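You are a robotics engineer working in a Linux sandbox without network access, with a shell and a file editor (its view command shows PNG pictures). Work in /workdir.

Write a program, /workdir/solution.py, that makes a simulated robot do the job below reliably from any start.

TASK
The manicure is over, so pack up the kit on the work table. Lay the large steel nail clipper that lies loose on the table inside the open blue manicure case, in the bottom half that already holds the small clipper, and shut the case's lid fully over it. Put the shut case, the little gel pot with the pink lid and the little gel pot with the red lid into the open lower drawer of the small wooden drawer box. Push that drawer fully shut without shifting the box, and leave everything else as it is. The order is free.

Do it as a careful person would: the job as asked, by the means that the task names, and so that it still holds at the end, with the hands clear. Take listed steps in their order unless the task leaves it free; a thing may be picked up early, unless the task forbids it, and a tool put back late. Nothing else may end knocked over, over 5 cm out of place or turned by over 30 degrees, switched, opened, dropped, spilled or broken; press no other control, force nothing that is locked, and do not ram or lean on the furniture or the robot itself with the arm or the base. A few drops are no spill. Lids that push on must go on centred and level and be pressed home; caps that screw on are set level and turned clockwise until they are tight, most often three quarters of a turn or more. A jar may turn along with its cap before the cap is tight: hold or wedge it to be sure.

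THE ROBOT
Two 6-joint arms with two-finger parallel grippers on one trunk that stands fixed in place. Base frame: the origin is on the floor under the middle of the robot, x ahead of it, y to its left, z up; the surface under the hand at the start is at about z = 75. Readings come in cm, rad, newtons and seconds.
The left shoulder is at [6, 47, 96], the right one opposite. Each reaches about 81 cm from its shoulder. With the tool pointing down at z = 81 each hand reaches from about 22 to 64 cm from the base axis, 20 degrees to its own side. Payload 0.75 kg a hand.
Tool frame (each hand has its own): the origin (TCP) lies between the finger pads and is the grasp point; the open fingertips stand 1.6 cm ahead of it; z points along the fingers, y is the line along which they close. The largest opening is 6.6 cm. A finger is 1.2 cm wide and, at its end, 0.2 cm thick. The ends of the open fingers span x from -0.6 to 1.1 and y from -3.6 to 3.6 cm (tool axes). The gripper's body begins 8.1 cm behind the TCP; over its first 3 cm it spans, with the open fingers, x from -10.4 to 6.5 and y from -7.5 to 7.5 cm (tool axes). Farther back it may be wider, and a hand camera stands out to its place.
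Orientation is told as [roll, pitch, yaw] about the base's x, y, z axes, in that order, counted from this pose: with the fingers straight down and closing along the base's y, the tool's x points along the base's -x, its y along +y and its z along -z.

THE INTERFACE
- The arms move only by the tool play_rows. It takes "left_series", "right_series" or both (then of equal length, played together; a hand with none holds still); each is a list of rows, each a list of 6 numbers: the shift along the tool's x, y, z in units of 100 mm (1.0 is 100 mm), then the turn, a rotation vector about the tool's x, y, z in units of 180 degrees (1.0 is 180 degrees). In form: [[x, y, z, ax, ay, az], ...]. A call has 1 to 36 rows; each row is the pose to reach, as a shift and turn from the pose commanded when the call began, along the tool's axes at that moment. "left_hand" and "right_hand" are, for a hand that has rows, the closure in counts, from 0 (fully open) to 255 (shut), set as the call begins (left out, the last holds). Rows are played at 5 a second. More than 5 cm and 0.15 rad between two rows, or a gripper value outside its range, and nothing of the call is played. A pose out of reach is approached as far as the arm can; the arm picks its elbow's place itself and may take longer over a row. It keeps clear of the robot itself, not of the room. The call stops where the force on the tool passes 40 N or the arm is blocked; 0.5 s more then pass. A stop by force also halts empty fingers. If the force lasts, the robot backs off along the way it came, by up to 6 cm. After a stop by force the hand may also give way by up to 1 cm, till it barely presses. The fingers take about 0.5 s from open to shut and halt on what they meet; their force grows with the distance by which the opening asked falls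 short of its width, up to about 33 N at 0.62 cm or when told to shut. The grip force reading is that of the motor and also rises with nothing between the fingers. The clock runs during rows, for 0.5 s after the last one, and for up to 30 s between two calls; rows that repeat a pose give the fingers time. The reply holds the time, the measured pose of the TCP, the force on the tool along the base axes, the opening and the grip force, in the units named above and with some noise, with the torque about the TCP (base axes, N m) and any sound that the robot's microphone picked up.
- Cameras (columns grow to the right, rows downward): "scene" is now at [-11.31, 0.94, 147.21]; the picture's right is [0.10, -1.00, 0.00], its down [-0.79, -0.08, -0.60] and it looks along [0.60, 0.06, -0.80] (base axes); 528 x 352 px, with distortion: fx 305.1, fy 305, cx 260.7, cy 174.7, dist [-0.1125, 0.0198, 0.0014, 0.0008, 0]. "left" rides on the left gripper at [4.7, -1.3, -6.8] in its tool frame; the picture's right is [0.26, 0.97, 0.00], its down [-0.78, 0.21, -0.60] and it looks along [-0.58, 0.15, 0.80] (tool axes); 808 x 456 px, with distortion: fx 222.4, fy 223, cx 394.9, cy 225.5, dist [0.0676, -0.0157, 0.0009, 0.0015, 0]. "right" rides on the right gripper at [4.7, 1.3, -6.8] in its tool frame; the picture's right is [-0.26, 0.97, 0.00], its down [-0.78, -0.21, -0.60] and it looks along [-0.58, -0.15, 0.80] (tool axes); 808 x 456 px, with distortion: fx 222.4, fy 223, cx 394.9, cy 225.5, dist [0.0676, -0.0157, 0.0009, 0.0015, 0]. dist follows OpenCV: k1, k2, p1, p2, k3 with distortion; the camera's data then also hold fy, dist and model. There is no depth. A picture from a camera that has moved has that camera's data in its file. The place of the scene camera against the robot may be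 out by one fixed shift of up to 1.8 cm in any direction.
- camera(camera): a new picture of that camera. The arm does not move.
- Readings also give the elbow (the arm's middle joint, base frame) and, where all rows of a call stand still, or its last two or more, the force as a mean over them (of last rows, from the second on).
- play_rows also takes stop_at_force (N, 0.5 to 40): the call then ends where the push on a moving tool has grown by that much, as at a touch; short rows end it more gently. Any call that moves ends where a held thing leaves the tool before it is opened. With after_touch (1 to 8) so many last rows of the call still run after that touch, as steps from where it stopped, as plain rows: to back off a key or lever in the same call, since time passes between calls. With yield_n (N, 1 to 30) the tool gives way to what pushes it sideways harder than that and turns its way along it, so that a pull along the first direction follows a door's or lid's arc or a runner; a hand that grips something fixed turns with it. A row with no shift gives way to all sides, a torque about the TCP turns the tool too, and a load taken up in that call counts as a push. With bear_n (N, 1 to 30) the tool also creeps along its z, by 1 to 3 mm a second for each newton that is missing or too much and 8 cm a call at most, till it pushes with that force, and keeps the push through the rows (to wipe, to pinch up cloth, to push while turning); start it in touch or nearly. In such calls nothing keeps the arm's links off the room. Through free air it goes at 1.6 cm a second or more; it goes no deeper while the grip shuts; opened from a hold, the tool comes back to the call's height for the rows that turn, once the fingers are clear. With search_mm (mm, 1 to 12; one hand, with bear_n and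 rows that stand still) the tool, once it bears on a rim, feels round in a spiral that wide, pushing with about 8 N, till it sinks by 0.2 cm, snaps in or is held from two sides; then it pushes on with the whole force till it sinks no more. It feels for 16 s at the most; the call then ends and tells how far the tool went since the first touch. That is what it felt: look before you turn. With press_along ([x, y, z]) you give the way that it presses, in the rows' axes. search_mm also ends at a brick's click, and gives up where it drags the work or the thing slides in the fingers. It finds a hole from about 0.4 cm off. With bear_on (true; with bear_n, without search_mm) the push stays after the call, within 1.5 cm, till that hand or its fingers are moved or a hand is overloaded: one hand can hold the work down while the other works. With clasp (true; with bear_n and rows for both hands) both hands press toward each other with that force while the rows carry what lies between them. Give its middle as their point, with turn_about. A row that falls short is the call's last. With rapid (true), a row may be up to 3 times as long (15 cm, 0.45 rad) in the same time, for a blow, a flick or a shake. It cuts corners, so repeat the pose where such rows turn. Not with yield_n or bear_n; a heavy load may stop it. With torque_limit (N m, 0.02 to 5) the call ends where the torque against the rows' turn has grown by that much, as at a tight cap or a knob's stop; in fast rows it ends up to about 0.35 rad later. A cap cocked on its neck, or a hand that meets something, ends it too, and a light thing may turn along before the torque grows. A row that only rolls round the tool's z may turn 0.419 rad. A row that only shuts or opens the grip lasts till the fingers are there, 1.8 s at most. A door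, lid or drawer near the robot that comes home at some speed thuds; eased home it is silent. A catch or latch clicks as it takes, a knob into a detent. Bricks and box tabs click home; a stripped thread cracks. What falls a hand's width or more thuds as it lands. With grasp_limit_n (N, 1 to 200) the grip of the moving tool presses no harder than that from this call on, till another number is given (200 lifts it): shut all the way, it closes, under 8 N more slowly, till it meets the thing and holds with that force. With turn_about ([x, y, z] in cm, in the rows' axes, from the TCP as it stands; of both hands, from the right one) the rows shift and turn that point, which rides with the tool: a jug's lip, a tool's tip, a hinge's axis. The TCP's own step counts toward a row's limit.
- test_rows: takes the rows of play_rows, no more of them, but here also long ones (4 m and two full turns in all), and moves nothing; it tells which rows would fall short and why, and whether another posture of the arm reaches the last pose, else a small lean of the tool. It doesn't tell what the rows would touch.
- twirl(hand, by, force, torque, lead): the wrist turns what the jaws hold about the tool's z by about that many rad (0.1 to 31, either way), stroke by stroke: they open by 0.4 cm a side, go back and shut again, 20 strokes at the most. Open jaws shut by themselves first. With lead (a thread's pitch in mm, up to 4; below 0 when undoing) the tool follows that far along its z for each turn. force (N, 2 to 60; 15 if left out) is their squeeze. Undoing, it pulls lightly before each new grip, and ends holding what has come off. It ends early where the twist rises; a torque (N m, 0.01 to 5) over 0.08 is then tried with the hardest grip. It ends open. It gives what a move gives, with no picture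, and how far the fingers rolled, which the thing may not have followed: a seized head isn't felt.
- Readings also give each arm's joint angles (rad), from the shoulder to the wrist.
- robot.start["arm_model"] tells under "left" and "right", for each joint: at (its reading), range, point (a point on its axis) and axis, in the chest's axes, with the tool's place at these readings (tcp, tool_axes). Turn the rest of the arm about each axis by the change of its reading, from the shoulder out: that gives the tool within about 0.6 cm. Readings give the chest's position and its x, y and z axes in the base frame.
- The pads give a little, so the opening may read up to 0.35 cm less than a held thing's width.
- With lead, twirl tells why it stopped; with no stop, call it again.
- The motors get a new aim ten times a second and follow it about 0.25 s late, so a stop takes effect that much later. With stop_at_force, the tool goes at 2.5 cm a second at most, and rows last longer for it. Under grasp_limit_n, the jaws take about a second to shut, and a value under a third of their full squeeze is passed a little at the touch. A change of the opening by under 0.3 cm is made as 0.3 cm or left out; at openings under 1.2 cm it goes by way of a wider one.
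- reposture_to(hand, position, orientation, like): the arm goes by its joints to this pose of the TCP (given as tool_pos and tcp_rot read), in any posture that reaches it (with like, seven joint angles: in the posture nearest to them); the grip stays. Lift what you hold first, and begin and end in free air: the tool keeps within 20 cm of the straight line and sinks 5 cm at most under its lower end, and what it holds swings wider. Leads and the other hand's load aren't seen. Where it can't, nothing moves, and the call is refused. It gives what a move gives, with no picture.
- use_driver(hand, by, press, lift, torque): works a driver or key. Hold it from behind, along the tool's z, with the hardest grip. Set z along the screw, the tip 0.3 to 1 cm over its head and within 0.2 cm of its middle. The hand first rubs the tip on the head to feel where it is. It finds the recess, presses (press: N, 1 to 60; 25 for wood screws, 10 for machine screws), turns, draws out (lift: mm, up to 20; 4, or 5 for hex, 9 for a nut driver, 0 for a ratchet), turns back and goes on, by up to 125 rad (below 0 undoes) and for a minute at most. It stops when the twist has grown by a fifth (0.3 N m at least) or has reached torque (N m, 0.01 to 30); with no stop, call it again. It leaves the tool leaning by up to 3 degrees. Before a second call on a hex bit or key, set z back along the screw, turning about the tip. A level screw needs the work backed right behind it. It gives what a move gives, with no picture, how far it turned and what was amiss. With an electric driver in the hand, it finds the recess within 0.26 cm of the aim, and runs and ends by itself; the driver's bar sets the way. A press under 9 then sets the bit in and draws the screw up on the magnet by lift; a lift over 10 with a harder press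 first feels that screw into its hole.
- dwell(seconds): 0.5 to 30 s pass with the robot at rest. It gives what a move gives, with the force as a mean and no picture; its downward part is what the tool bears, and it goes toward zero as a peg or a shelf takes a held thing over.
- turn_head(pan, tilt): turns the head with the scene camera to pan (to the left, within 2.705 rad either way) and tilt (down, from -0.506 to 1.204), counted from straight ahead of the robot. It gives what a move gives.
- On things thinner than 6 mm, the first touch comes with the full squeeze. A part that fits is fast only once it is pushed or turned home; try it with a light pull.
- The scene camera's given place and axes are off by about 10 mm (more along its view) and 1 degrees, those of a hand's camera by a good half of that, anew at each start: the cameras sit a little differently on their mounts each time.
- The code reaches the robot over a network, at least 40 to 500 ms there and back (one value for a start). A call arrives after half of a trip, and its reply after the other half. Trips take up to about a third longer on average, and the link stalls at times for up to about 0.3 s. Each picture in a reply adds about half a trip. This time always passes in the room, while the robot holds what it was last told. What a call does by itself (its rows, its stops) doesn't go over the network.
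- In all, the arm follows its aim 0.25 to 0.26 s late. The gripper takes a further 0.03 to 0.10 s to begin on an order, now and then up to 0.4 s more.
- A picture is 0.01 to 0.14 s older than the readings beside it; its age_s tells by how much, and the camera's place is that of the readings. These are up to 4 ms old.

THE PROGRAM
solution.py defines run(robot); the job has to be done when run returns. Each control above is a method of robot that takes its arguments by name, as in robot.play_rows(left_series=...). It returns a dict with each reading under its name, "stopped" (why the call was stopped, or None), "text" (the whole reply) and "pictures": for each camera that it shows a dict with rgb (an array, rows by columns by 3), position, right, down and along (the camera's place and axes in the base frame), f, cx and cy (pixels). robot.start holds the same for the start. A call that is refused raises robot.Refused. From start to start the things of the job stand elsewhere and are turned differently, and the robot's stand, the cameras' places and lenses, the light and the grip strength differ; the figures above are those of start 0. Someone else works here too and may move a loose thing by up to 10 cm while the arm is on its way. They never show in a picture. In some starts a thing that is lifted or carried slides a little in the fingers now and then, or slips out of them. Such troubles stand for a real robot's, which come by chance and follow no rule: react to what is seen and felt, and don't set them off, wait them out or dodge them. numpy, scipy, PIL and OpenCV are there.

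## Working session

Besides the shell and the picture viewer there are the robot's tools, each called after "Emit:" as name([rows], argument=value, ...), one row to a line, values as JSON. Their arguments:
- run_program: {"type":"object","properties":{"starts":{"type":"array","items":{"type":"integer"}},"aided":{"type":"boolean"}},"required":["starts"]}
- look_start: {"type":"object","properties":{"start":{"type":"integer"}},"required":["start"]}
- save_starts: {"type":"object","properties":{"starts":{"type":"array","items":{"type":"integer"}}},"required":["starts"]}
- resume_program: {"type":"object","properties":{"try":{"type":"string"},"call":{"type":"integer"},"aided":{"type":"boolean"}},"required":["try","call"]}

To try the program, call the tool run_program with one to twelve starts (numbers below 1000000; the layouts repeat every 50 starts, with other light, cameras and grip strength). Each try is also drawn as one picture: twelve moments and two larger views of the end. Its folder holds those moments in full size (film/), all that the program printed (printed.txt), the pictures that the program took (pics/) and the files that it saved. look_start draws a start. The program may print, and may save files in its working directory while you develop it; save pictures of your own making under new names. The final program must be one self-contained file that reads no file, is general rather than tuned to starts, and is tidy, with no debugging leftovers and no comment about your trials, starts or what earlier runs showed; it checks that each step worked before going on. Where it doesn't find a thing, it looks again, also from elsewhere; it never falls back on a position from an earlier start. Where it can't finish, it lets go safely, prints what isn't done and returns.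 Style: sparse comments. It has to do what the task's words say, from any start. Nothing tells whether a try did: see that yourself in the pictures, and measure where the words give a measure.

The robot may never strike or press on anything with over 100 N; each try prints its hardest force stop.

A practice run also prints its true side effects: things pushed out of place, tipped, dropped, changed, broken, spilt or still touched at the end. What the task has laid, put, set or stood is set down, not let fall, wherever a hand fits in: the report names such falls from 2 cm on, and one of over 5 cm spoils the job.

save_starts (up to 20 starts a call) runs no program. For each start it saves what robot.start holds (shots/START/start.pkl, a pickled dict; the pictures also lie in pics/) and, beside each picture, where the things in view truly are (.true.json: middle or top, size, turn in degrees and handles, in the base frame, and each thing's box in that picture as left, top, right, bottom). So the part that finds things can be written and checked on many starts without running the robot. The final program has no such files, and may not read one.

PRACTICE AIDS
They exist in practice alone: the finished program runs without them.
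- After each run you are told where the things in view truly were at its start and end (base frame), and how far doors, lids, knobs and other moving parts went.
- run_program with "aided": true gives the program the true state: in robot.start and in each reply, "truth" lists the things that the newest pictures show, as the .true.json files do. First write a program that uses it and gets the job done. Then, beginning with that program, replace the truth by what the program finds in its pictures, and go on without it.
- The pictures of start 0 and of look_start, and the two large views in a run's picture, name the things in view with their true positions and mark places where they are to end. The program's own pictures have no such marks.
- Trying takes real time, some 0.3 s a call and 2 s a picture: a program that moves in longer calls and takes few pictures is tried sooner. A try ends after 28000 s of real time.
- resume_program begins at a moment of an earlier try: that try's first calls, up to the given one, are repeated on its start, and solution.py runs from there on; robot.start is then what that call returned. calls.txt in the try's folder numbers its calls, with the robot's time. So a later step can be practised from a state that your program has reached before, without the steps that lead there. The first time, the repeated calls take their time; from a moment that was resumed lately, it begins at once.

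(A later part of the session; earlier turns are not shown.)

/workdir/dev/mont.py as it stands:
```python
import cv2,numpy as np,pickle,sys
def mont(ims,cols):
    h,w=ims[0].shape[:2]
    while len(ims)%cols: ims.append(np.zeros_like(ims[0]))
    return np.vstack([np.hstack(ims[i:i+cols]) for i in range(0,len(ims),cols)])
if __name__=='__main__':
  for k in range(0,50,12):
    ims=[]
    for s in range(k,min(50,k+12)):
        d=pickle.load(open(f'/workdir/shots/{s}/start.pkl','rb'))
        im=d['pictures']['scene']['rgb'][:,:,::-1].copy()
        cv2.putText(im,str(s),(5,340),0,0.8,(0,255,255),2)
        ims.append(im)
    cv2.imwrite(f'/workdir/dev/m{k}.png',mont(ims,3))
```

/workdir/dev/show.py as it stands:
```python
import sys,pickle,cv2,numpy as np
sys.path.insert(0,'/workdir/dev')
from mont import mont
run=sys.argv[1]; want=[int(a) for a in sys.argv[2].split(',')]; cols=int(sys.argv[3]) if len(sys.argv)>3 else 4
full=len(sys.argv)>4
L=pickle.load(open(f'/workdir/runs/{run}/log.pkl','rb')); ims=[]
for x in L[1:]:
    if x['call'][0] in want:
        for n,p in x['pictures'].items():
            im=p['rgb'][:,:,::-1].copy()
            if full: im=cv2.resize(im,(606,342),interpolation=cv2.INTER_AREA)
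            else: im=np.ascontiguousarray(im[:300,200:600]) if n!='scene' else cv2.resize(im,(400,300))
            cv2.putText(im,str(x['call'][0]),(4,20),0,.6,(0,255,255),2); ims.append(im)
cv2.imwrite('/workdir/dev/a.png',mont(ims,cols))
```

Emit:
run_program(starts=[1], aided=true)

```text
start 1: the program ran to its end; ended at 265 s after 168 calls; force stops 0; side effects: none; picture: runs/012_start1/film.png
truly, at the start (base frame, cm): large nail clipper middle [44.0, -33.6, 75.1], turned 159.0 degrees; manicure case middle [43.8, -10.9, 75.7], turned 32.0 degrees; blue manicure case lid middle [41.5, -7.3, 79.1], turned to 92.3 degrees (shut 0.0, open 180.0); inside of the drawer box lower drawer top [44.8, 15.0, 76.6], turned -90.0 degrees; pink gel pot middle [37.0, 37.0, 76.0], turned -90.0 degrees; red gel pot middle [27.0, 35.0, 76.0], turned -90.0 degrees; drawer box lower drawer middle [44.5, 15.0, 77.8], slid to 14.0 (shut 0.0, open 14.5); pink gel pot lid middle [37.0, 37.0, 76.9], turned -90.0 degrees; drawer box upper drawer middle [58.5, 15.0, 84.4], slid to 0.0 (shut 0.0, open 14.5); red gel pot lid middle [27.0, 35.0, 76.9], turned -90.0 degrees; blue set small nail clipper lever middle [42.2, -10.3, 75.8], turned to -0.0 degrees (shut 0.0, open 174.0); blue set small clipper elastic middle [41.8, -10.5, 75.7], slid to 0.24 (shut 0.0, open 0.6); blue set small nail clipper jaw middle [42.1, -10.3, 75.7], turned to -0.0 degrees (shut 0.0, open 2.0); small nail clipper middle [41.7, -10.6, 75.5], turned 32.0 degrees; blue set spare elastic middle [42.5, -11.6, 75.5], slid to -0.0 (shut 0.0, open 0.6); blue set large clipper elastic middle [43.3, -12.8, 75.6], slid to -0.0 (shut 0.0, open 0.6)
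truly, at the end (base frame, cm): drawer box lower drawer middle [58.9, 15.0, 77.8], slid to 0.0 (shut 0.0, open 14.5); gold ring middle [46.0, 40.7, 75.2], turned -90.0 degrees; gel brush middle [47.3, -45.1, 75.4], turned -86.0 degrees; silver ring middle [47.1, 38.1, 75.2], turned -90.0 degrees; lid middle [54.5, 37.5, 79.8], turned -70.0 degrees; dial middle [56.0, -45.0, 79.8], turned to 0.0 degrees (shut 0.0, open 355.0); practice nail on a white stand middle [40.0, -63.0, 76.6], turned -90.0 degrees; night light switch middle [33.6, -70.0, 81.4], turned to -10.0 degrees (shut -10.0, open 10.0); body butter jar middle [54.5, 37.5, 77.5], turned -70.0 degrees; soak bowl middle [52.5, 51.5, 78.4], turned -90.0 degrees; kitchen timer middle [56.0, -45.0, 76.7], turned -90.0 degrees; night light middle [33.2, -70.0, 77.3], turned -90.0 degrees; blue gel pot lid middle [56.5, -34.9, 76.9], turned -76.0 degrees; practice nail on a black stand middle [40.0, -68.0, 76.6], turned -90.0 degrees; blue gel pot middle [56.5, -34.9, 76.0], turned -76.0 degrees; trinket dish middle [51.0, -61.5, 76.2], turned -90.0 degrees
truly, parts that move: blue manicure case lid turns from 0 (shut) to 180 (open) degrees: 92.3 at the start, -0 to 94.1 on the way, 1 at the end; drawer box lower drawer slides from 0 (shut) to 145 (open) mm: 140 at the start, -0 to 140 on the way, 0 at the end; drawer box upper drawer slides from 0 (shut) to 145 (open) mm: 0 at the start, 0 to 0 on the way, 0 at the end; blue set small nail clipper lever turns from 0 (shut) to 174 (open) degrees: -0 at the start, -0 to -0 on the way, -0 at the end; blue set small clipper elastic slides from 0 (shut) to 6 (open) mm: 2.4 at the start, 2.4 to 2.4 on the way, 2.4 at the end; blue set small nail clipper jaw turns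 from 0 (shut) to 2 (open) degrees: -0 at the start, -0 to -0 on the way, -0 at the end; blue set spare elastic slides from 0 (shut) to 6 (open) mm: -0 at the start, -0 to -0 on the way, -0 at the end; blue set large clipper elastic slides from 0 (shut) to 6 (open) mm: -0 at the start, -0 to 2.1 on the way, 2 at the end
```

```bash
cd /workdir/runs/012_start1; cat printed.txt; cut -c1-200 out.txt
```

```text
      T e nail clipper [44.0, -33.6, 75.1] 159.0 0
      T manicure case [43.8, -10.9, 75.7] 32.0 4
      T icure case lid [41.5, -7.3, 79.1] 92.3
      T pink gel pot [37.0, 37.0, 76.0] -90.0 0
      T red gel pot [27.0, 35.0, 76.0] -90.0 0
      T x lower drawer [44.5, 15.0, 77.8] 14.0
1 turn r 0 1.2 [34.12, -9.28, 101.73] [-1  1  0] F [-4 -5 -4] op 6.6
2 repo l 0 2.7 [28.58, 37.83, 98.16] [0 1 0] F [10 -6  3] op 6.6
3 camera left
  = find_mount (([ 4.59 -1.27 -6.94], R[-143.4   -0.2 -105.5]), 1.00)
4 repo r 0 5.2 [30.53, -41.88, 98.18] [0 1 0] F [12  4  4] op 6.6
5 camera right
  = find_mount (([ 4.89  0.87 -6.35], R[-143.5    0.   -75.2]), 1.00)
6 camera scene
  = table_edge 22.00
7 camera scene
  = fit_drawer (Drawer([50.79 15.  ] yaw -1.0 out 14.01 s 0.71), [-0.    0.01 -0.65])
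8 play l 12 10.1 [43.08, 15.22, 93.86] [ 1  1 -1] F [-14  14  -4] op 6.6
9 camera left
  = fit_drawer (Drawer([51.08 15.16] yaw 3.6 out 13.99 s 0.73), [0.04 0.01 0.55])
  = sight_drawer L[1.32 2.14 0.35] Drawer([51.08 15.16] yaw 3.6 out 13.99 s 0.73)
10 play l 12 13.6 [28.17, 38.08, 98.35] [-2 -1  0] F [12 -6  1] op 6.6
11 play r 14 17.1 [42.91, -10.55, 87.18] [ 0  1 32] F [-15 -16  -2] op 6.6
12 camera right
  = sight_case R[-2.26 -0.36 -0.5 ] Case([ 43.48 -10.74] yaw 33.4 lid 93 fl 75.0 s 0.74)
  = clipper_in_case None
13 play r 14 21.3 [30.22, -42.08, 99.19] [2 1 0] F [13  4  2] op 6.6
14 camera scene
15 play r 9 24.2 [44.52, -33.52, 88.14] [ 2  0 19] F [-14  -5   1] op 6.6
16 camera right
  = sight_clipper R[-2.26 -0.36 -0.5 ] Clipper([ 43.78 -33.46] yaw 159 s 0.97)
>> lay_clipper . Case([ 43.48 -10.74] yaw 33.4 lid 93 fl 75.0 s 0.74) Clipper([ 43.78 -33.46] yaw 159 s 0.97)
17 play r 25 30.3 [43.01, -33.22, 81.56] [ -1  -2 159] F [1 1 6] op 4.0
18 camera right
  = sight_clipper R[-2.26 -0.36 -0.5 ] Clipper([ 44.22 -33.67] yaw 159 s 0.97)
19 play r 3 32.0 [43.56, -33.35, 79.19] [ -1  -2 159] F [-13  -3   4] op 3.01
20 play r 2 33.1 [43.61, -33.38, 78.2] [ -2  -1 159] F [2 1 6] op 3.01
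21 play r 2 34.2 [43.62, -33.37, 77.77] [ -2  -1 159] F [5 1 5] op 3.01
22 play r 1 35.1 [43.62, -33.24, 77.48] [ -2  -1 159] F [5 0 6] op 3.01
23 play r 2 36.2 [43.64, -33.41, 77.06] [ -2  -2 158] F [2 1 6] op 3.01
24 play r 1 37.1 [43.59, -33.27, 76.74] [ -2  -1 158] F [-1 -1  6] op 3.01
25 play r 2 38.2 [43.59, -33.25, 76.69] [ -2  -1 159] F [-16  -4  10] op 2.98
  = touch_down R[-2.26 -0.36 -0.5 ] -0.45
26 play r 4 39.9 [43.75, -33.12, 76.69] [ -2  -1 159] F [-14  -1   8] op 1.12
      T e nail clipper [44.2, -33.2, 75.1] 158.0 0
27 play r 9 42.4 [43.7, -33.33, 86.09] [ -1  -1 158] F [ 0  0 -9] op 1.12
      T e nail clipper [44.3, -33.6, 84.5] 157.0 1
28 play r 25 48.1 [44.88, -11.11, 85.32] [ 2  1 34] F [-8 -8  2] op 1.12
      T e nail clipper [44.4, -11.4, 83.6] 32.0 2
29 camera right
  = sight_case R[-2.24 -0.05 -0.53] Case([ 43.53 -10.82] yaw 33.7 lid 92 fl 75.0 s 0.70)
30 play r 5 50.4 [45.32, -11.14, 80.34] [ 3  0 34] F [3 4 5] op 1.12
      T e nail clipper [44.9, -11.4, 78.7] 32.0 1
31 play r 3 51.7 [45.27, -11.15, 78.79] [ 3  0 34] F [4 3 6] op 1.12
      T e nail clipper [44.8, -11.4, 77.1] 32.0 1
32 play r 2 52.8 [44.99, -11.21, 78.08] [ 2  1 34] F [-11 -10   4] op 1.12
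      T e nail clipper [44.5, -11.5, 76.4] 32.0 2
33 play r 1 53.7 [45.02, -11.18, 77.85] [ 2  1 34] F [-17 -14   4] op 1.12
      T e nail clipper [44.6, -11.4, 76.2] 32.0 2
34 play r 1 54.7 [45.25, -11.03, 77.73] [ 2  0 34] F [4 5 4] op 1.12
      T e nail clipper [44.8, -11.3, 76.1] 32.0 1
35 play r 2 55.9 [45.27, -11.08, 77.57] [ 2  0 34] F [1 2 7] op 1.12
      T e nail clipper [44.8, -11.3, 75.9] 32.0 1
      T manicure case [43.8, -10.9, 75.6] 32.0 1
      T icure case lid [41.7, -7.5, 79.2] 92.3
36 play r 2 57.1 [45.31, -11.04, 77.32] [ 2  0 33] F [-5 -5  8] op 1.12
      T e nail clipper [44.8, -11.3, 75.7] 32.0 7
      T manicure case [43.8, -10.9, 75.5] 32.0 0
37 play r 2 58.2 [45.32, -11.03, 77.3] [ 2  0 34] F [-4 -5 11] op 1.12
  = touch_down R[-2.24 -0.05 -0.53] -0.43
38 play r 4 59.7 [45.29, -11.1, 77.07] [ 2  0 33] F [-7 -7  9] op 2.2
      T e nail clipper [44.8, -11.2, 75.7] 32.0 7
      T icure case lid [41.6, -7.5, 79.2] 93.3
39 play r 3 61.0 [45.1, -11.24, 77.97] [ 2  1 33] F [-3 -2 -8] op 2.2
      T e nail clipper [44.7, -11.2, 75.8] 32.0 6
      T manicure case [43.7, -10.9, 75.7] 32.0 4
      T icure case lid [41.4, -7.3, 79.1] 94.1
40 play r 7 63.2 [45.06, -11.15, 84.49] [ 2  1 34] F [-2 -2 -8] op 2.2
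41 play r 3 64.5 [45.05, -11.15, 86.48] [ 2  1 34] F [ 0  0 -9] op 2.2
42 play r 3 65.9 [43.96, -10.49, 88.12] [ 2  1 34] F [18 17 -2] op 6.6
43 camera right
  = sight_case R[-2.45  0.05 -0.56] Case([ 43.42 -10.83] yaw 33.5 lid 95 fl 75.0 s 0.70)
  = clipper_in_case Clipper([ 44.51 -11.01] yaw -146 s 1.00)
>> shut_lid . Case([ 43.42 -10.83] yaw 33.5 lid 95 fl 75.0 s 0.70)
44 play r 5 68.3 [40.29, -5.08, 86.73] [ 2  1 34] F [-16 -19  -2] op 0.0
45 play r 5 70.0 [40.18, -5.2, 81.76] [ 2  1 34] F [2 3 5] op 0.0
46 play r 22 75.2 [44.69, -11.76, 79.88] [ 2  0 33] F [4 3 6] op 0.0
      T e nail clipper [44.7, -11.3, 75.7] 32.0 7
      T manicure case [43.7, -10.9, 75.5] 32.0 0
      T icure case lid [43.6, -10.8, 77.1] 7.6
>> press_lid . Case([ 43.42 -10.83] yaw 33.5 lid 0 fl 75.0 s 0.70) R[0. 0. 0.]
47 play r 2 76.3 [44.72, -11.88, 79.23] [ 2  0 33] F [4 5 6] op 0.0
      T icure case lid [43.7, -10.9, 76.9] 3.9
48 play r 2 77.4 [44.76, -11.97, 78.89] [ 3  0 33] F [0 0 8] op 0.0 heard: click
      T icure case lid [43.7, -10.9, 76.7] -0.0
49 play r 3 78.7 [44.75, -12.02, 82.24] [ 3  0 34] F [-2 -2 -9] op 0.0
      T icure case lid [43.7, -10.9, 76.8] 1.0
50 play r 4 80.2 [44.76, -12.0, 86.59] [ 3  0 33] F [-3 -2 -9] op 0.0
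51 play r 3 81.5 [43.94, -10.71, 88.25] [ 2  0 33] F [-1 -1 -8] op 6.6
52 camera right
  = fit_shut_case (Case([ 43.47 -10.9 ] yaw 33.4 lid 0 fl 75.0 s 0.90), [ 0.   -0.    0.15])
  = sight_case R[-2.46 -0.01 -0.42] Case([ 43.47 -10.9 ] yaw 33.4 lid 0 fl 75.0 s 0.90)
53 play r 1 83.1 [43.77, -10.54, 88.05] [ 3  1 33] F [4 3 6] op 6.6
54 camera right
  = fit_shut_case (Case([ 43.47 -10.88] yaw 33.5 lid 0 fl 75.0 s 0.90), [0.   0.   0.02])
  = sight_case R[-2.37  0.04 -0.39] Case([ 43.47 -10.88] yaw 33.5 lid 0 fl 75.0 s 0.90)
>> hand_over . Case([ 43.47 -10.88] yaw 33.5 lid 0 fl 75.0 s 0.90) ((1.13, ([-1.9   0.05 -0.7 ], R[ 0. 20.  0.]), 3.14), (0.93, ([-1.9   0.05 -0.7 ], R[  0. -20.   0.]), 0.00), (0.72, ([-1.9   0.05 -0
>> take_case . R[-2.37  0.04 -0.39] ([-1.9   0.05 -0.7 ], R[0. 0. 0.])
55 play r 5 85.7 [42.14, -11.52, 82.85] [ 2  0 33] F [5 3 5] op 6.6
56 camera right
  = fit_shut_case (Case([ 43.56 -10.9 ] yaw 32.9 lid 0 fl 75.0 s 0.90), [ 0.   -0.   -0.01])
57 play r 2 87.1 [42.27, -11.73, 79.92] [ 2  1 33] F [-1 -1  5] op 6.6
58 camera right
  = fit_shut_case (Case([ 43.58 -10.96] yaw 32.7 lid 0 fl 75.0 s 0.89), [ 0.   -0.   -0.02])
59 play r 6 89.3 [42.35, -11.67, 77.34] [ 2  1 33] F [0 1 4] op 6.6
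60 play r 4 91.0 [42.4, -11.64, 77.32] [ 2  1 32] F [4 6 6] op 5.92
      T manicure case [43.6, -10.8, 75.5] 31.0 0
      T icure case lid [43.6, -10.8, 76.8] 1.0
61 play r 2 92.1 [42.48, -11.65, 78.99] [ 2  1 32] F [ -2   0 -10] op 5.92
      T manicure case [43.7, -10.8, 77.1] 31.0 0
      T icure case lid [43.7, -10.8, 78.4] 1.0
62 play r 11 95.0 [34.06, -10.3, 79.38] [ 2 -1 89] F [12 14 -7] op 5.92
      T manicure case [34.1, -8.8, 77.5] 89.0 1
      T icure case lid [34.1, -8.8, 78.8] 1.0
63 camera right
  = fit_shut_case (Case([ 35.44 -10.31] yaw -0.4 lid 0 fl 77.1 s 0.87), [ 0.   -0.01  0.05])
  = refresh_grip R[-2.29 -0.39 -0.42] ([-1.85 -0.   -0.66], R[ 0.3 -0.4  0.4])
64 play r 2 96.5 [33.94, -10.39, 78.36] [ 2 -1 91] F [0 2 4] op 5.92
      T manicure case [34.0, -8.9, 76.5] 90.0 1
      T icure case lid [34.0, -8.9, 77.8] 1.0
65 play r 2 97.6 [33.94, -10.47, 77.95] [ 2 -1 91] F [ -9 -10   4] op 5.92
      T manicure case [34.0, -9.0, 76.1] 90.0 1
      T icure case lid [34.0, -9.0, 77.3] 1.0
66 play r 1 98.5 [33.98, -10.41, 77.64] [ 2 -1 91] F [-5 -8  4] op 5.92
      T manicure case [34.0, -8.9, 75.8] 90.0 1
      T icure case lid [34.0, -8.9, 77.0] 1.0
67 play r 1 99.4 [34.04, -10.39, 77.42] [ 2 -1 91] F [ -8 -10   7] op 5.92
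      T manicure case [34.0, -8.9, 75.6] 90.0 1
      T icure case lid [34.1, -8.9, 76.8] 1.0
68 play r 2 100.5 [34.08, -10.29, 77.4] [ 2 -2 90] F [ -8 -10  12] op 5.92
      T manicure case [34.1, -8.8, 75.6] 90.0 1
      T icure case lid [34.1, -8.8, 76.8] 1.0
  = touch_down R[-2.29 -0.39 -0.42] 0.03
69 play r 4 102.2 [34.1, -10.35, 77.03] [ 2 -2 90] F [-2 -4  5] op 6.6
      T manicure case [34.1, -8.8, 75.5] 89.0 0
70 play r 3 103.5 [34.24, -10.14, 79.11] [ 2 -2 90] F [ 2  2 -8] op 6.6
71 play r 6 105.4 [34.04, -10.32, 85.43] [ 2 -2 90] F [-1 -2 -9] op 6.6
72 play r 1 106.3 [34.03, -10.34, 86.54] [ 2 -2 90] F [-1 -3 -9] op 6.6
73 play r 14 109.9 [30.32, -42.0, 99.46] [2 0 0] F [13  3  2] op 6.6
74 play l 23 115.3 [34.09, -2.14, 87.08] [  0 -32 -90] F [-11  14   0] op 6.6
75 camera left
  = fit_shut_case (Case([35.09 -9.6 ] yaw 94.4 lid 0 fl 75.0 s 0.69), [-0.02 -0.01 -0.24])
  = sight_case L[1.01 0.88 0.11] Case([35.09 -9.6 ] yaw 94.4 lid 0 fl 75.0 s 0.69)
>> take_case . L[1.01 0.88 0.11] ([ 1.9   0.05 -0.7 ], R[  0. -20. 180.])
76 play l 9 118.5 [34.8, -7.46, 81.91] [ -1 -21 -85] F [ 0 -1  6] op 6.6
77 camera left
  = fit_shut_case (Case([34.24 -9.07] yaw 93.8 lid 0 fl 75.0 s 0.84), [ 0.    0.   -0.37])
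78 play l 4 120.4 [34.08, -7.03, 79.77] [ -1 -21 -86] F [  7 -11   1] op 6.6
79 camera left
  = fit_shut_case (Case([34.37 -9.07] yaw 94.2 lid 0 fl 75.0 s 0.82), [-0.01  0.    0.06])
80 play l 6 122.6 [34.13, -7.16, 77.13] [ -1 -21 -86] F [-9 15  4] op 6.6
      T manicure case [34.1, -8.8, 75.5] 90.0 0
81 play l 4 124.3 [34.1, -7.3, 77.13] [ -1 -21 -86] F [-5 10  4] op 5.92
      T manicure case [33.9, -8.9, 75.5] 90.0 0
      T icure case lid [33.9, -8.9, 76.8] 1.0
>> stow_case . 3.14
82 play l 9 126.8 [33.9, -7.08, 84.83] [ -1 -20 -86] F [ -2   2 -10] op 5.92
      T manicure case [33.9, -8.5, 83.2] 91.0 2
      T icure case lid [33.9, -8.6, 84.4] 1.0
83 play l 19 131.3 [37.91, 10.01, 85.97] [ -2 -19   4] F [ 3 -6  3] op 5.92
      T manicure case [40.0, 10.1, 84.8] -179.0 2
      T icure case lid [39.9, 10.0, 86.1] 1.0
84 camera left
      T icure case lid [39.9, 10.0, 86.0] 1.0
  = fit_drawer (Drawer([51.08 15.16] yaw 3.6 out 13.99 s 0.00), [0. 0. 0.])
85 camera left
      T icure case lid [39.9, 10.1, 86.0] 1.0
  = fit_shut_case (Case([35.98 10.08] yaw 3.0 lid 0 fl 83.8 s 0.81), [ 0.01  0.03 -0.27])
  = refresh_grip L[ 0.84  0.73 -0.21] ([ 1.7  -0.14 -1.  ], R[ -0.5 -21.9 177.2])
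>> lower . ([43.06 10.48 76.6 ], R[ -0.5 -21.9   0.8])
86 play l 6 133.9 [42.77, 10.6, 85.54] [ -2 -22   1] F [-11  12   2] op 5.92
      T manicure case [44.8, 10.5, 84.3] 178.0 3
      T icure case lid [44.8, 10.5, 85.6] 1.0
87 play l 8 136.3 [43.09, 10.56, 79.61] [ -1 -22   1] F [ 2 -4  5] op 5.92
      T manicure case [45.1, 10.4, 78.4] 178.0 4
      T icure case lid [45.0, 10.3, 79.7] 1.0
88 play l 2 137.4 [43.02, 10.51, 79.21] [ -1 -22   1] F [ 3 -4  5] op 5.92
      T manicure case [45.0, 10.3, 78.0] 178.0 4
      T icure case lid [45.0, 10.3, 79.3] 1.0
89 play l 2 138.5 [42.96, 10.5, 78.74] [ -1 -22   1] F [ 0 -1  5] op 5.92
      T manicure case [45.0, 10.3, 77.6] 177.0 4
      T icure case lid [44.9, 10.3, 78.8] 1.0
90 play l 1 139.4 [43.02, 10.47, 78.64] [ -2 -22   1] F [ 1 -1  8] op 5.92
      T manicure case [45.0, 10.2, 77.5] 177.0 4
      T icure case lid [45.0, 10.2, 78.7] 1.0
91 play l 2 140.6 [43.06, 10.42, 78.63] [ -2 -22   1] F [-3  3 10] op 5.92
      T manicure case [45.1, 10.2, 77.5] 177.0 4
  = touch_down L[ 0.84  0.73 -0.21] 0.17
92 play l 4 142.3 [43.13, 10.37, 78.38] [ -2 -22   1] F [ 2 -3  8] op 6.57
      T manicure case [45.1, 10.1, 77.1] 177.0 0
      T icure case lid [45.1, 10.1, 78.4] 1.0
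93 play l 3 143.6 [43.06, 10.17, 80.37] [ -2 -22   1] F [-2  3 -9] op 6.6
94 play l 6 145.5 [43.1, 10.25, 86.82] [ -3 -22   1] F [ -2   2 -10] op 6.6
95 play l 4 147.0 [42.05, 10.18, 89.44] [ -1 -15   4] F [-10  12  -3] op 6.6
96 camera left
  = fit_shut_case (Case([44.93  9.88] yaw -179.5 lid 0 fl 76.6 s 0.90), [ 0.01 -0.02  0.29])
  = sight_case L[1.95 0.22 0.09] Case([44.93  9.88] yaw -179.5 lid 0 fl 76.6 s 0.90)
>> advance_pots .
97 play l 14 151.2 [28.63, 36.16, 88.18] [ -2  -1 -26] F [11 -6 -2] op 6.6
98 camera left
  = sight_pot L[1.95 0.22 0.09] Pot([27.1  34.48] s 0.96)
99 play l 10 154.4 [27.97, 34.43, 82.35] [-2 20 -1] F [ 4 -2  6] op 6.6
100 camera left
  = sight_pot L[1.95 0.22 0.09] Pot([26.92 34.7 ] s 0.95)
101 play l 3 156.2 [27.53, 34.65, 79.61] [-2 21 -1] F [ 0 -1  4] op 6.01
102 play l 5 157.9 [27.4, 34.79, 77.13] [-2 21 -1] F [-9  4  6] op 6.01
103 play l 4 159.5 [27.44, 34.76, 77.13] [-2 21 -1] F [-3  1  8] op 3.69
      T red gel pot [27.0, 35.0, 76.1] -90.0 0
104 play l 8 161.8 [27.54, 34.82, 85.67] [-2 21 -1] F [  0  -2 -11] op 3.69
      T red gel pot [27.2, 35.2, 84.6] -90.0 1
105 play l 31 168.8 [40.28, 18.99, 86.14] [   1   18 -149] F [-8  8  2] op 3.69
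      T red gel pot [41.1, 19.2, 85.2] 122.0 2
106 camera left
      T red gel pot [41.2, 19.2, 85.2] 122.0 3
  = fit_drawer (Drawer([51.55 15.51] yaw 3.8 out 13.99 s 0.72), [0.02 0.   0.1 ])
>> lower . ([46.59 20.17 77.47], R[   0.   20. -150.])
107 play l 6 171.1 [45.67, 19.49, 85.63] [   2   18 -149] F [-13  11   0] op 3.69
      T red gel pot [46.4, 19.7, 84.6] 122.0 3
108 play l 8 173.4 [45.78, 19.61, 79.77] [   3   18 -149] F [ 3 -4  5] op 3.69
      T red gel pot [46.5, 19.7, 78.7] 122.0 3
109 play l 2 174.6 [45.77, 19.65, 79.3] [   3   18 -149] F [ 4 -1  6] op 3.69
      T red gel pot [46.5, 19.7, 78.3] 122.0 3
110 play l 2 175.7 [45.73, 19.59, 78.9] [   2   18 -149] F [ 3 -2  5] op 3.69
      T red gel pot [46.4, 19.7, 77.9] 122.0 3
111 play l 1 176.8 [45.78, 19.59, 78.77] [   3   18 -149] F [1 0 8] op 3.69
      T red gel pot [46.5, 19.7, 77.7] 122.0 3
112 play l 2 178.0 [45.94, 19.47, 78.74] [   3   18 -149] F [ 3 -4 10] op 3.69
      T red gel pot [46.6, 19.5, 77.7] 122.0 3
      T x lower drawer [44.5, 15.0, 77.8] 13.99
  = touch_down L[2.87 1.1  0.18] 0.12
113 play l 4 179.7 [45.8, 19.57, 78.26] [   3   18 -149] F [2 0 5] op 4.68
      T red gel pot [46.6, 19.5, 77.6] 122.0 0
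114 play l 3 181.0 [45.69, 19.73, 79.45] [   2   18 -149] F [ 2 -2 -8] op 4.68
      T red gel pot [46.6, 19.6, 77.6] 122.0 0
115 play l 7 183.1 [45.78, 19.75, 85.98] [   2   18 -149] F [-1  0 -8] op 4.68
      T red gel pot [46.5, 19.8, 77.6] 122.0 0
116 play l 4 184.8 [45.8, 19.76, 86.11] [   2   18 -149] F [ 2 -3 -7] op 6.57
117 camera left
>> advance_pots .
118 play l 28 191.5 [38.95, 38.36, 87.66] [ -2  -2 -15] F [13 -3 -3] op 6.57
119 camera left
  = sight_pot L[2.87 1.1  0.18] Pot([37.14 36.82] s 0.97)
120 play l 22 197.0 [36.97, 36.59, 82.38] [   2  -13 -120] F [-4  0  4] op 6.57
121 camera left
  = sight_pot L[2.87 1.1  0.18] Pot([37.13 37.16] s 0.97)
122 play l 3 198.7 [37.07, 36.78, 79.9] [   2  -12 -120] F [ 3 -1  6] op 5.98
123 play l 5 200.4 [37.04, 36.89, 77.38] [   2  -13 -120] F [ 4 -2  4] op 5.98
124 play l 4 202.1 [37.0, 36.89, 77.33] [   2  -13 -120] F [-1  1  7] op 3.69
      T pink gel pot [37.0, 37.0, 76.1] -90.0 0
125 play l 8 204.4 [37.02, 36.98, 85.97] [   2  -12 -121] F [ -1   0 -10] op 3.69
      T pink gel pot [37.1, 37.3, 84.7] -90.0 1
126 play l 16 208.3 [35.98, 19.16, 86.13] [  3 -12 180] F [-12  12   0] op 3.69
      T pink gel pot [36.4, 19.4, 84.9] -148.0 1
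127 camera left
      T pink gel pot [36.4, 19.3, 85.0] -148.0 1
  = fit_drawer (Drawer([51.83 15.97] yaw 4.8 out 13.99 s 0.56), [-0.01  0.03  0.06])
>> lower . ([41.38 19.62 77.42], R[  0. -10. 180.])
128 play l 6 210.6 [41.18, 19.62, 85.74] [   2  -10 -180] F [-15   9  -1] op 3.69
      T pink gel pot [41.7, 19.8, 84.6] -148.0 2
129 play l 8 212.9 [41.19, 19.63, 79.9] [  2  -9 180] F [ 4 -3  5] op 3.69
      T pink gel pot [41.6, 19.8, 78.7] -149.0 2
130 play l 2 214.1 [41.12, 19.69, 79.48] [  2  -9 180] F [ 3 -2  4] op 3.69
      T pink gel pot [41.5, 19.8, 78.3] -149.0 2
131 play l 2 215.2 [41.19, 19.65, 79.11] [  2  -9 180] F [-11   8   4] op 3.69
      T pink gel pot [41.6, 19.8, 77.9] -149.0 3
132 play l 1 216.1 [41.23, 19.63, 78.9] [  2  -9 180] F [-12   7   6] op 3.69
      T pink gel pot [41.6, 19.7, 77.7] -149.0 3
133 play l 2 217.2 [41.3, 19.6, 78.78] [  2  -9 179] F [-4  2 11] op 3.69
      T manicure case [45.1, 10.1, 77.0] 177.0 1
      T icure case lid [45.1, 10.1, 78.3] 1.0
      T pink gel pot [41.7, 19.7, 77.6] -149.0 3
      T red gel pot [46.5, 19.8, 77.6] 122.0 1
  = touch_down L[1.28 1.86 0.24] -0.05
134 play l 4 219.1 [41.16, 19.68, 78.35] [  2 -10 180] F [-4  3  6] op 4.68
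      T manicure case [45.2, 10.1, 77.1] 177.0 0
      T icure case lid [45.2, 10.1, 78.4] 1.0
      T pink gel pot [41.7, 19.7, 77.6] -149.0 0
      T red gel pot [46.6, 19.8, 77.6] 122.0 0
135 play l 3 220.4 [41.28, 19.68, 79.83] [  2  -9 179] F [ -3   1 -10] op 4.68
136 play l 7 222.5 [41.25, 19.69, 86.3] [  2  -9 179] F [ -1   2 -10] op 4.68
137 play l 4 224.2 [41.32, 19.66, 86.43] [  2  -9 179] F [ 2 -2 -7] op 6.6
138 camera left
>> advance_pots .
139 play l 36 232.4 [35.15, 17.14, 86.16] [  0 -32 -30] F [-6 10  2] op 0.0
140 play l 9 235.0 [33.64, 16.45, 85.36] [ -3 -35   7] F [1 0 5] op 0.0
141 camera left
  = fit_drawer (Drawer([49.19 15.33] yaw 4.8 out 13.23 s 0.40), [-0.   -0.    0.03])
   fit [49.19 15.33] 13.23 0.4 tip [-17.55   1.99  84.02] [('drawer box lower drawer', [44.5, 15.0, 77.8], 13.99), ('drawer box upper drawer', [58.5, 15.0, 84.4], 0.0)]
142 play l 7 237.4 [34.76, 16.56, 80.5] [ -2 -35   6] F [-7  8  5] op 0.0
143 camera left
  = fit_drawer (Drawer([51.83 15.97] yaw 4.8 out 13.99 s 0.00), [0. 0. 0.])
   fit [51.83 15.97] 13.99 0.0 tip [-16.43   2.03  79.16] [('drawer box lower drawer', [44.5, 15.0, 77.8], 13.99), ('drawer box upper drawer', [58.5, 15.0, 84.4], 0.0)]
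144 play l 8 240.0 [40.12, 16.82, 80.23] [ -3 -35   6] F [-15   9   4] op 0.0
      T manicure case [49.6, 10.1, 77.1] 177.0 0
      T icure case lid [49.6, 10.1, 78.4] 1.0
      T pink gel pot [46.1, 19.7, 77.6] -149.0 0
      T red gel pot [51.0, 19.8, 77.6] 122.0 0
      T x lower drawer [48.9, 15.0, 77.8] 9.59
145 camera left
      T pink gel pot [46.2, 19.7, 77.6] -149.0 0
      T x lower drawer [48.9, 15.0, 77.8] 9.55
  = fit_drawer (Drawer([51.83 15.97] yaw 4.8 out 10.00 s 0.00), [0. 0. 0.])
   fit [51.83 15.97] 10 0.0 tip [-11.07   1.83  78.88] [('drawer box lower drawer', [48.9, 15.0, 77.8], 9.55), ('drawer box upper drawer', [58.5, 15.0, 84.4], 0.0)]
146 play l 8 242.7 [45.07, 17.15, 80.12] [ -2 -35   6] F [-15  10   5] op 0.0
      T manicure case [54.4, 10.1, 77.1] 177.0 0
      T icure case lid [54.4, 10.1, 78.4] 1.0
      T pink gel pot [51.0, 19.7, 77.6] -149.0 0
      T red gel pot [55.9, 19.8, 77.6] 122.0 0
      T x lower drawer [53.8, 15.0, 77.8] 4.71
147 camera left
      T x lower drawer [53.8, 15.0, 77.8] 4.69
  = fit_drawer (Drawer([51.83 15.97] yaw 4.8 out 5.00 s 0.00), [0. 0. 0.])
   fit [51.83 15.97] 5 0.0 tip [-6.12  1.75 78.77] [('drawer box lower drawer', [53.8, 15.0, 77.8], 4.69), ('drawer box upper drawer', [58.5, 15.0, 84.4], 0.0)]
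148 play l 4 244.5 [47.1, 17.18, 80.14] [ -3 -35   6] F [-17   9   5] op 0.0
      T manicure case [56.4, 10.1, 77.1] 177.0 0
      T icure case lid [56.4, 10.1, 78.4] 1.0
      T pink gel pot [53.0, 19.7, 77.6] -149.0 0
      T red gel pot [57.9, 19.8, 77.6] 122.0 0
      T x lower drawer [55.8, 15.0, 77.8] 2.72
149 camera left
      T x lower drawer [55.8, 15.0, 77.8] 2.7
  = fit_drawer (Drawer([51.83 15.97] yaw 4.8 out 3.00 s 0.00), [0. 0. 0.])
   fit [51.83 15.97] 3 0.0 tip [-4.09  1.6  78.79] [('drawer box lower drawer', [55.8, 15.0, 77.8], 2.7), ('drawer box upper drawer', [58.5, 15.0, 84.4], 0.0)]
150 play l 3 246.1 [48.54, 17.48, 80.06] [ -2 -35   6] F [-18   9   4] op 0.0
      T manicure case [57.9, 10.1, 77.1] 177.0 0
      T icure case lid [57.9, 10.1, 78.4] 1.0
      T pink gel pot [54.4, 19.7, 77.6] -149.0 0
      T red gel pot [59.3, 19.8, 77.6] 122.0 0
      T x lower drawer [57.2, 15.0, 77.8] 1.29
151 camera left
      T pink gel pot [54.5, 19.7, 77.6] -149.0 0
      T x lower drawer [57.2, 15.0, 77.8] 1.27
  = fit_drawer (Drawer([51.83 15.97] yaw 4.8 out 1.50 s 0.00), [0. 0. 0.])
   fit [51.83 15.97] 1.5 0.0 tip [-2.63  1.78 78.71] [('drawer box lower drawer', [57.2, 15.0, 77.8], 1.27), ('drawer box upper drawer', [58.5, 15.0, 84.4], 0.0)]
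152 play l 2 247.5 [49.24, 17.4, 80.06] [ -2 -35   6] F [-18  10   4] op 0.0
      T manicure case [58.5, 10.1, 77.1] 177.0 0
      T icure case lid [58.5, 10.1, 78.4] 1.0
      T pink gel pot [55.1, 19.7, 77.6] -149.0 0
      T red gel pot [60.0, 19.8, 77.6] 122.0 0
      T x lower drawer [57.9, 15.0, 77.8] 0.62
153 camera left
      T x lower drawer [57.9, 15.0, 77.8] 0.6
  = fit_drawer (Drawer([51.83 15.97] yaw 4.8 out 0.80 s 0.00), [0. 0. 0.])
   fit [51.83 15.97] 0.8 0.0 tip [-1.95  1.64 78.71] [('drawer box lower drawer', [57.9, 15.0, 77.8], 0.6), ('drawer box upper drawer', [58.5, 15.0, 84.4], 0.0)]
154 play l 2 248.9 [49.66, 17.51, 80.05] [ -2 -35   5] F [-17  11   5] op 0.0
      T manicure case [58.9, 10.1, 77.1] 177.0 0
      T icure case lid [58.9, 10.1, 78.4] 1.0
      T pink gel pot [55.5, 19.7, 77.6] -149.0 0
      T red gel pot [60.4, 19.8, 77.6] 122.0 0
      T x lower drawer [58.3, 15.0, 77.8] 0.2
155 camera left
      T manicure case [59.0, 10.1, 77.1] 177.0 0
      T icure case lid [59.0, 10.1, 78.4] 1.0
      T pink gel pot [55.6, 19.7, 77.6] -149.0 0
      T x lower drawer [58.3, 15.0, 77.8] 0.16
  = fit_drawer (Drawer([51.83 15.97] yaw 4.8 out 0.40 s 0.00), [0. 0. 0.])
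   fit [51.83 15.97] 0.4 0.0 tip [-1.51  1.73 78.7 ] [('drawer box lower drawer', [58.3, 15.0, 77.8], 0.16), ('drawer box upper drawer', [58.5, 15.0, 84.4], 0.0)]
156 play l 2 250.3 [49.89, 17.41, 79.94] [ -2 -35   6] F [-20  10   5] op 0.0
      T manicure case [59.2, 10.1, 77.1] 177.0 0
      T icure case lid [59.2, 10.1, 78.4] 1.0
      T pink gel pot [55.7, 19.7, 77.6] -149.0 0
      T red gel pot [60.6, 19.8, 77.6] 122.0 0
      T x lower drawer [58.5, 15.0, 77.8] -0.0
157 camera left
  = fit_drawer (Drawer([51.83 15.97] yaw 4.8 out 0.00 s 0.00), [0. 0. 0.])
   fit [51.83 15.97] 0 0.0 tip [-1.3   1.61 78.59] [('drawer box lower drawer', [58.5, 15.0, 77.8], -0.0), ('drawer box upper drawer', [58.5, 15.0, 84.4], 0.0)]
158 play l 2 251.7 [50.2, 17.37, 80.16] [ -2 -35   5] F [-12   2  -6] op 0.0
      T manicure case [59.4, 10.2, 77.1] 177.0 0
      T icure case lid [59.4, 10.2, 78.4] 1.0
      T pink gel pot [56.0, 19.7, 77.6] -150.0 0
      T red gel pot [60.9, 19.8, 77.6] 122.0 0
      T x lower drawer [58.8, 15.0, 77.8] -0.0
159 camera left
      T pink gel pot [56.1, 19.7, 77.6] -150.0 0
  = fit_drawer (Drawer([51.83 15.97] yaw 4.8 out 0.00 s 0.00), [0. 0. 0.])
   fit [51.83 15.97] 0 0.0 tip [-0.99  1.54 78.81] [('drawer box lower drawer', [58.8, 15.0, 77.8], -0.0), ('drawer box upper drawer', [58.8, 15.0, 84.4], 0.0)]
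160 play l 5 253.7 [47.92, 17.6, 80.68] [ -3 -36   6] F [ 12 -10  -8] op 0.0
      T manicure case [59.5, 10.2, 77.1] 176.0 0
      T icure case lid [59.5, 10.2, 78.4] 1.0
      T pink gel pot [56.1, 19.8, 77.6] -150.0 0
      T red gel pot [61.0, 19.8, 77.6] 122.0 0
      T x lower drawer [58.9, 15.0, 77.8] 0.0
161 play l 4 255.6 [47.86, 17.61, 80.67] [ -3 -36   6] F [ 8 -7 -7] op 6.57
162 camera left
  = fit_drawer (Drawer([51.83 15.97] yaw 4.8 out 0.00 s 0.00), [0. 0. 0.])
   fit [51.83 15.97] 0 0.0 tip [-3.27  1.97 79.33] [('drawer box lower drawer', [58.9, 15.0, 77.8], 0.0), ('drawer box upper drawer', [58.9, 15.0, 84.4], 0.0)]
163 play l 11 258.9 [47.31, 15.66, 91.1] [-2 -1  0] F [-18  13  -4] op 6.57
164 camera left
  = fit_drawer (Drawer([51.83 15.97] yaw 4.8 out 0.00 s 0.00), [0. 0. 0.])
   fit [51.83 15.97] 0 0.0 tip [-5.    0.12 89.74] [('drawer box lower drawer', [58.9, 15.0, 77.8], 0.0), ('drawer box upper drawer', [58.9, 15.0, 84.4], 0.0)]
165 play l 4 260.6 [49.02, 15.77, 94.21] [ -2 -11   0] F [ 20 -15   2] op 6.57
166 camera left
  = fit_drawer (Drawer([51.59 15.32] yaw 3.5 out -0.16 s 0.25), [-0.   -0.02 -0.01])
   fit [51.59 15.32] -0.16 0.25 tip [-3.    0.06 92.79] [('drawer box lower drawer', [58.9, 15.0, 77.8], 0.0), ('drawer box upper drawer', [58.9, 15.0, 84.4], 0.0)]
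167 play l 13 264.4 [28.53, 38.0, 98.94] [-3 -3  0] F [11 -6  2] op 6.57
168 camera scene
>> let_go .
```

View /workdir/runs/012_start1/film.png

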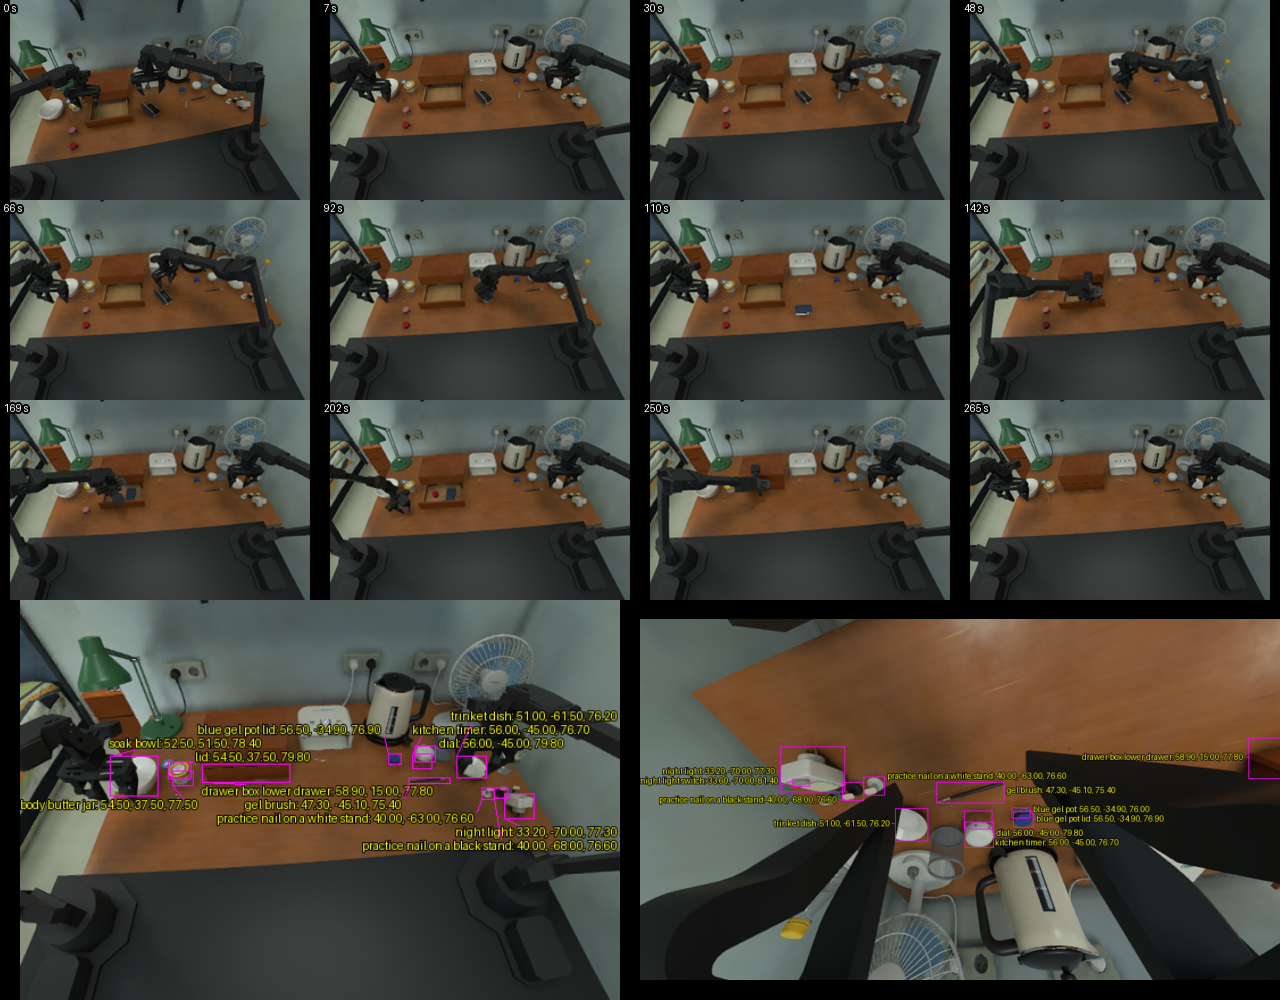

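```bash
cd /workdir/dev; python3 show.py 012_start1 141,143,147,151,153,157,162,164,166 3 full
```

```text
(no output)
```

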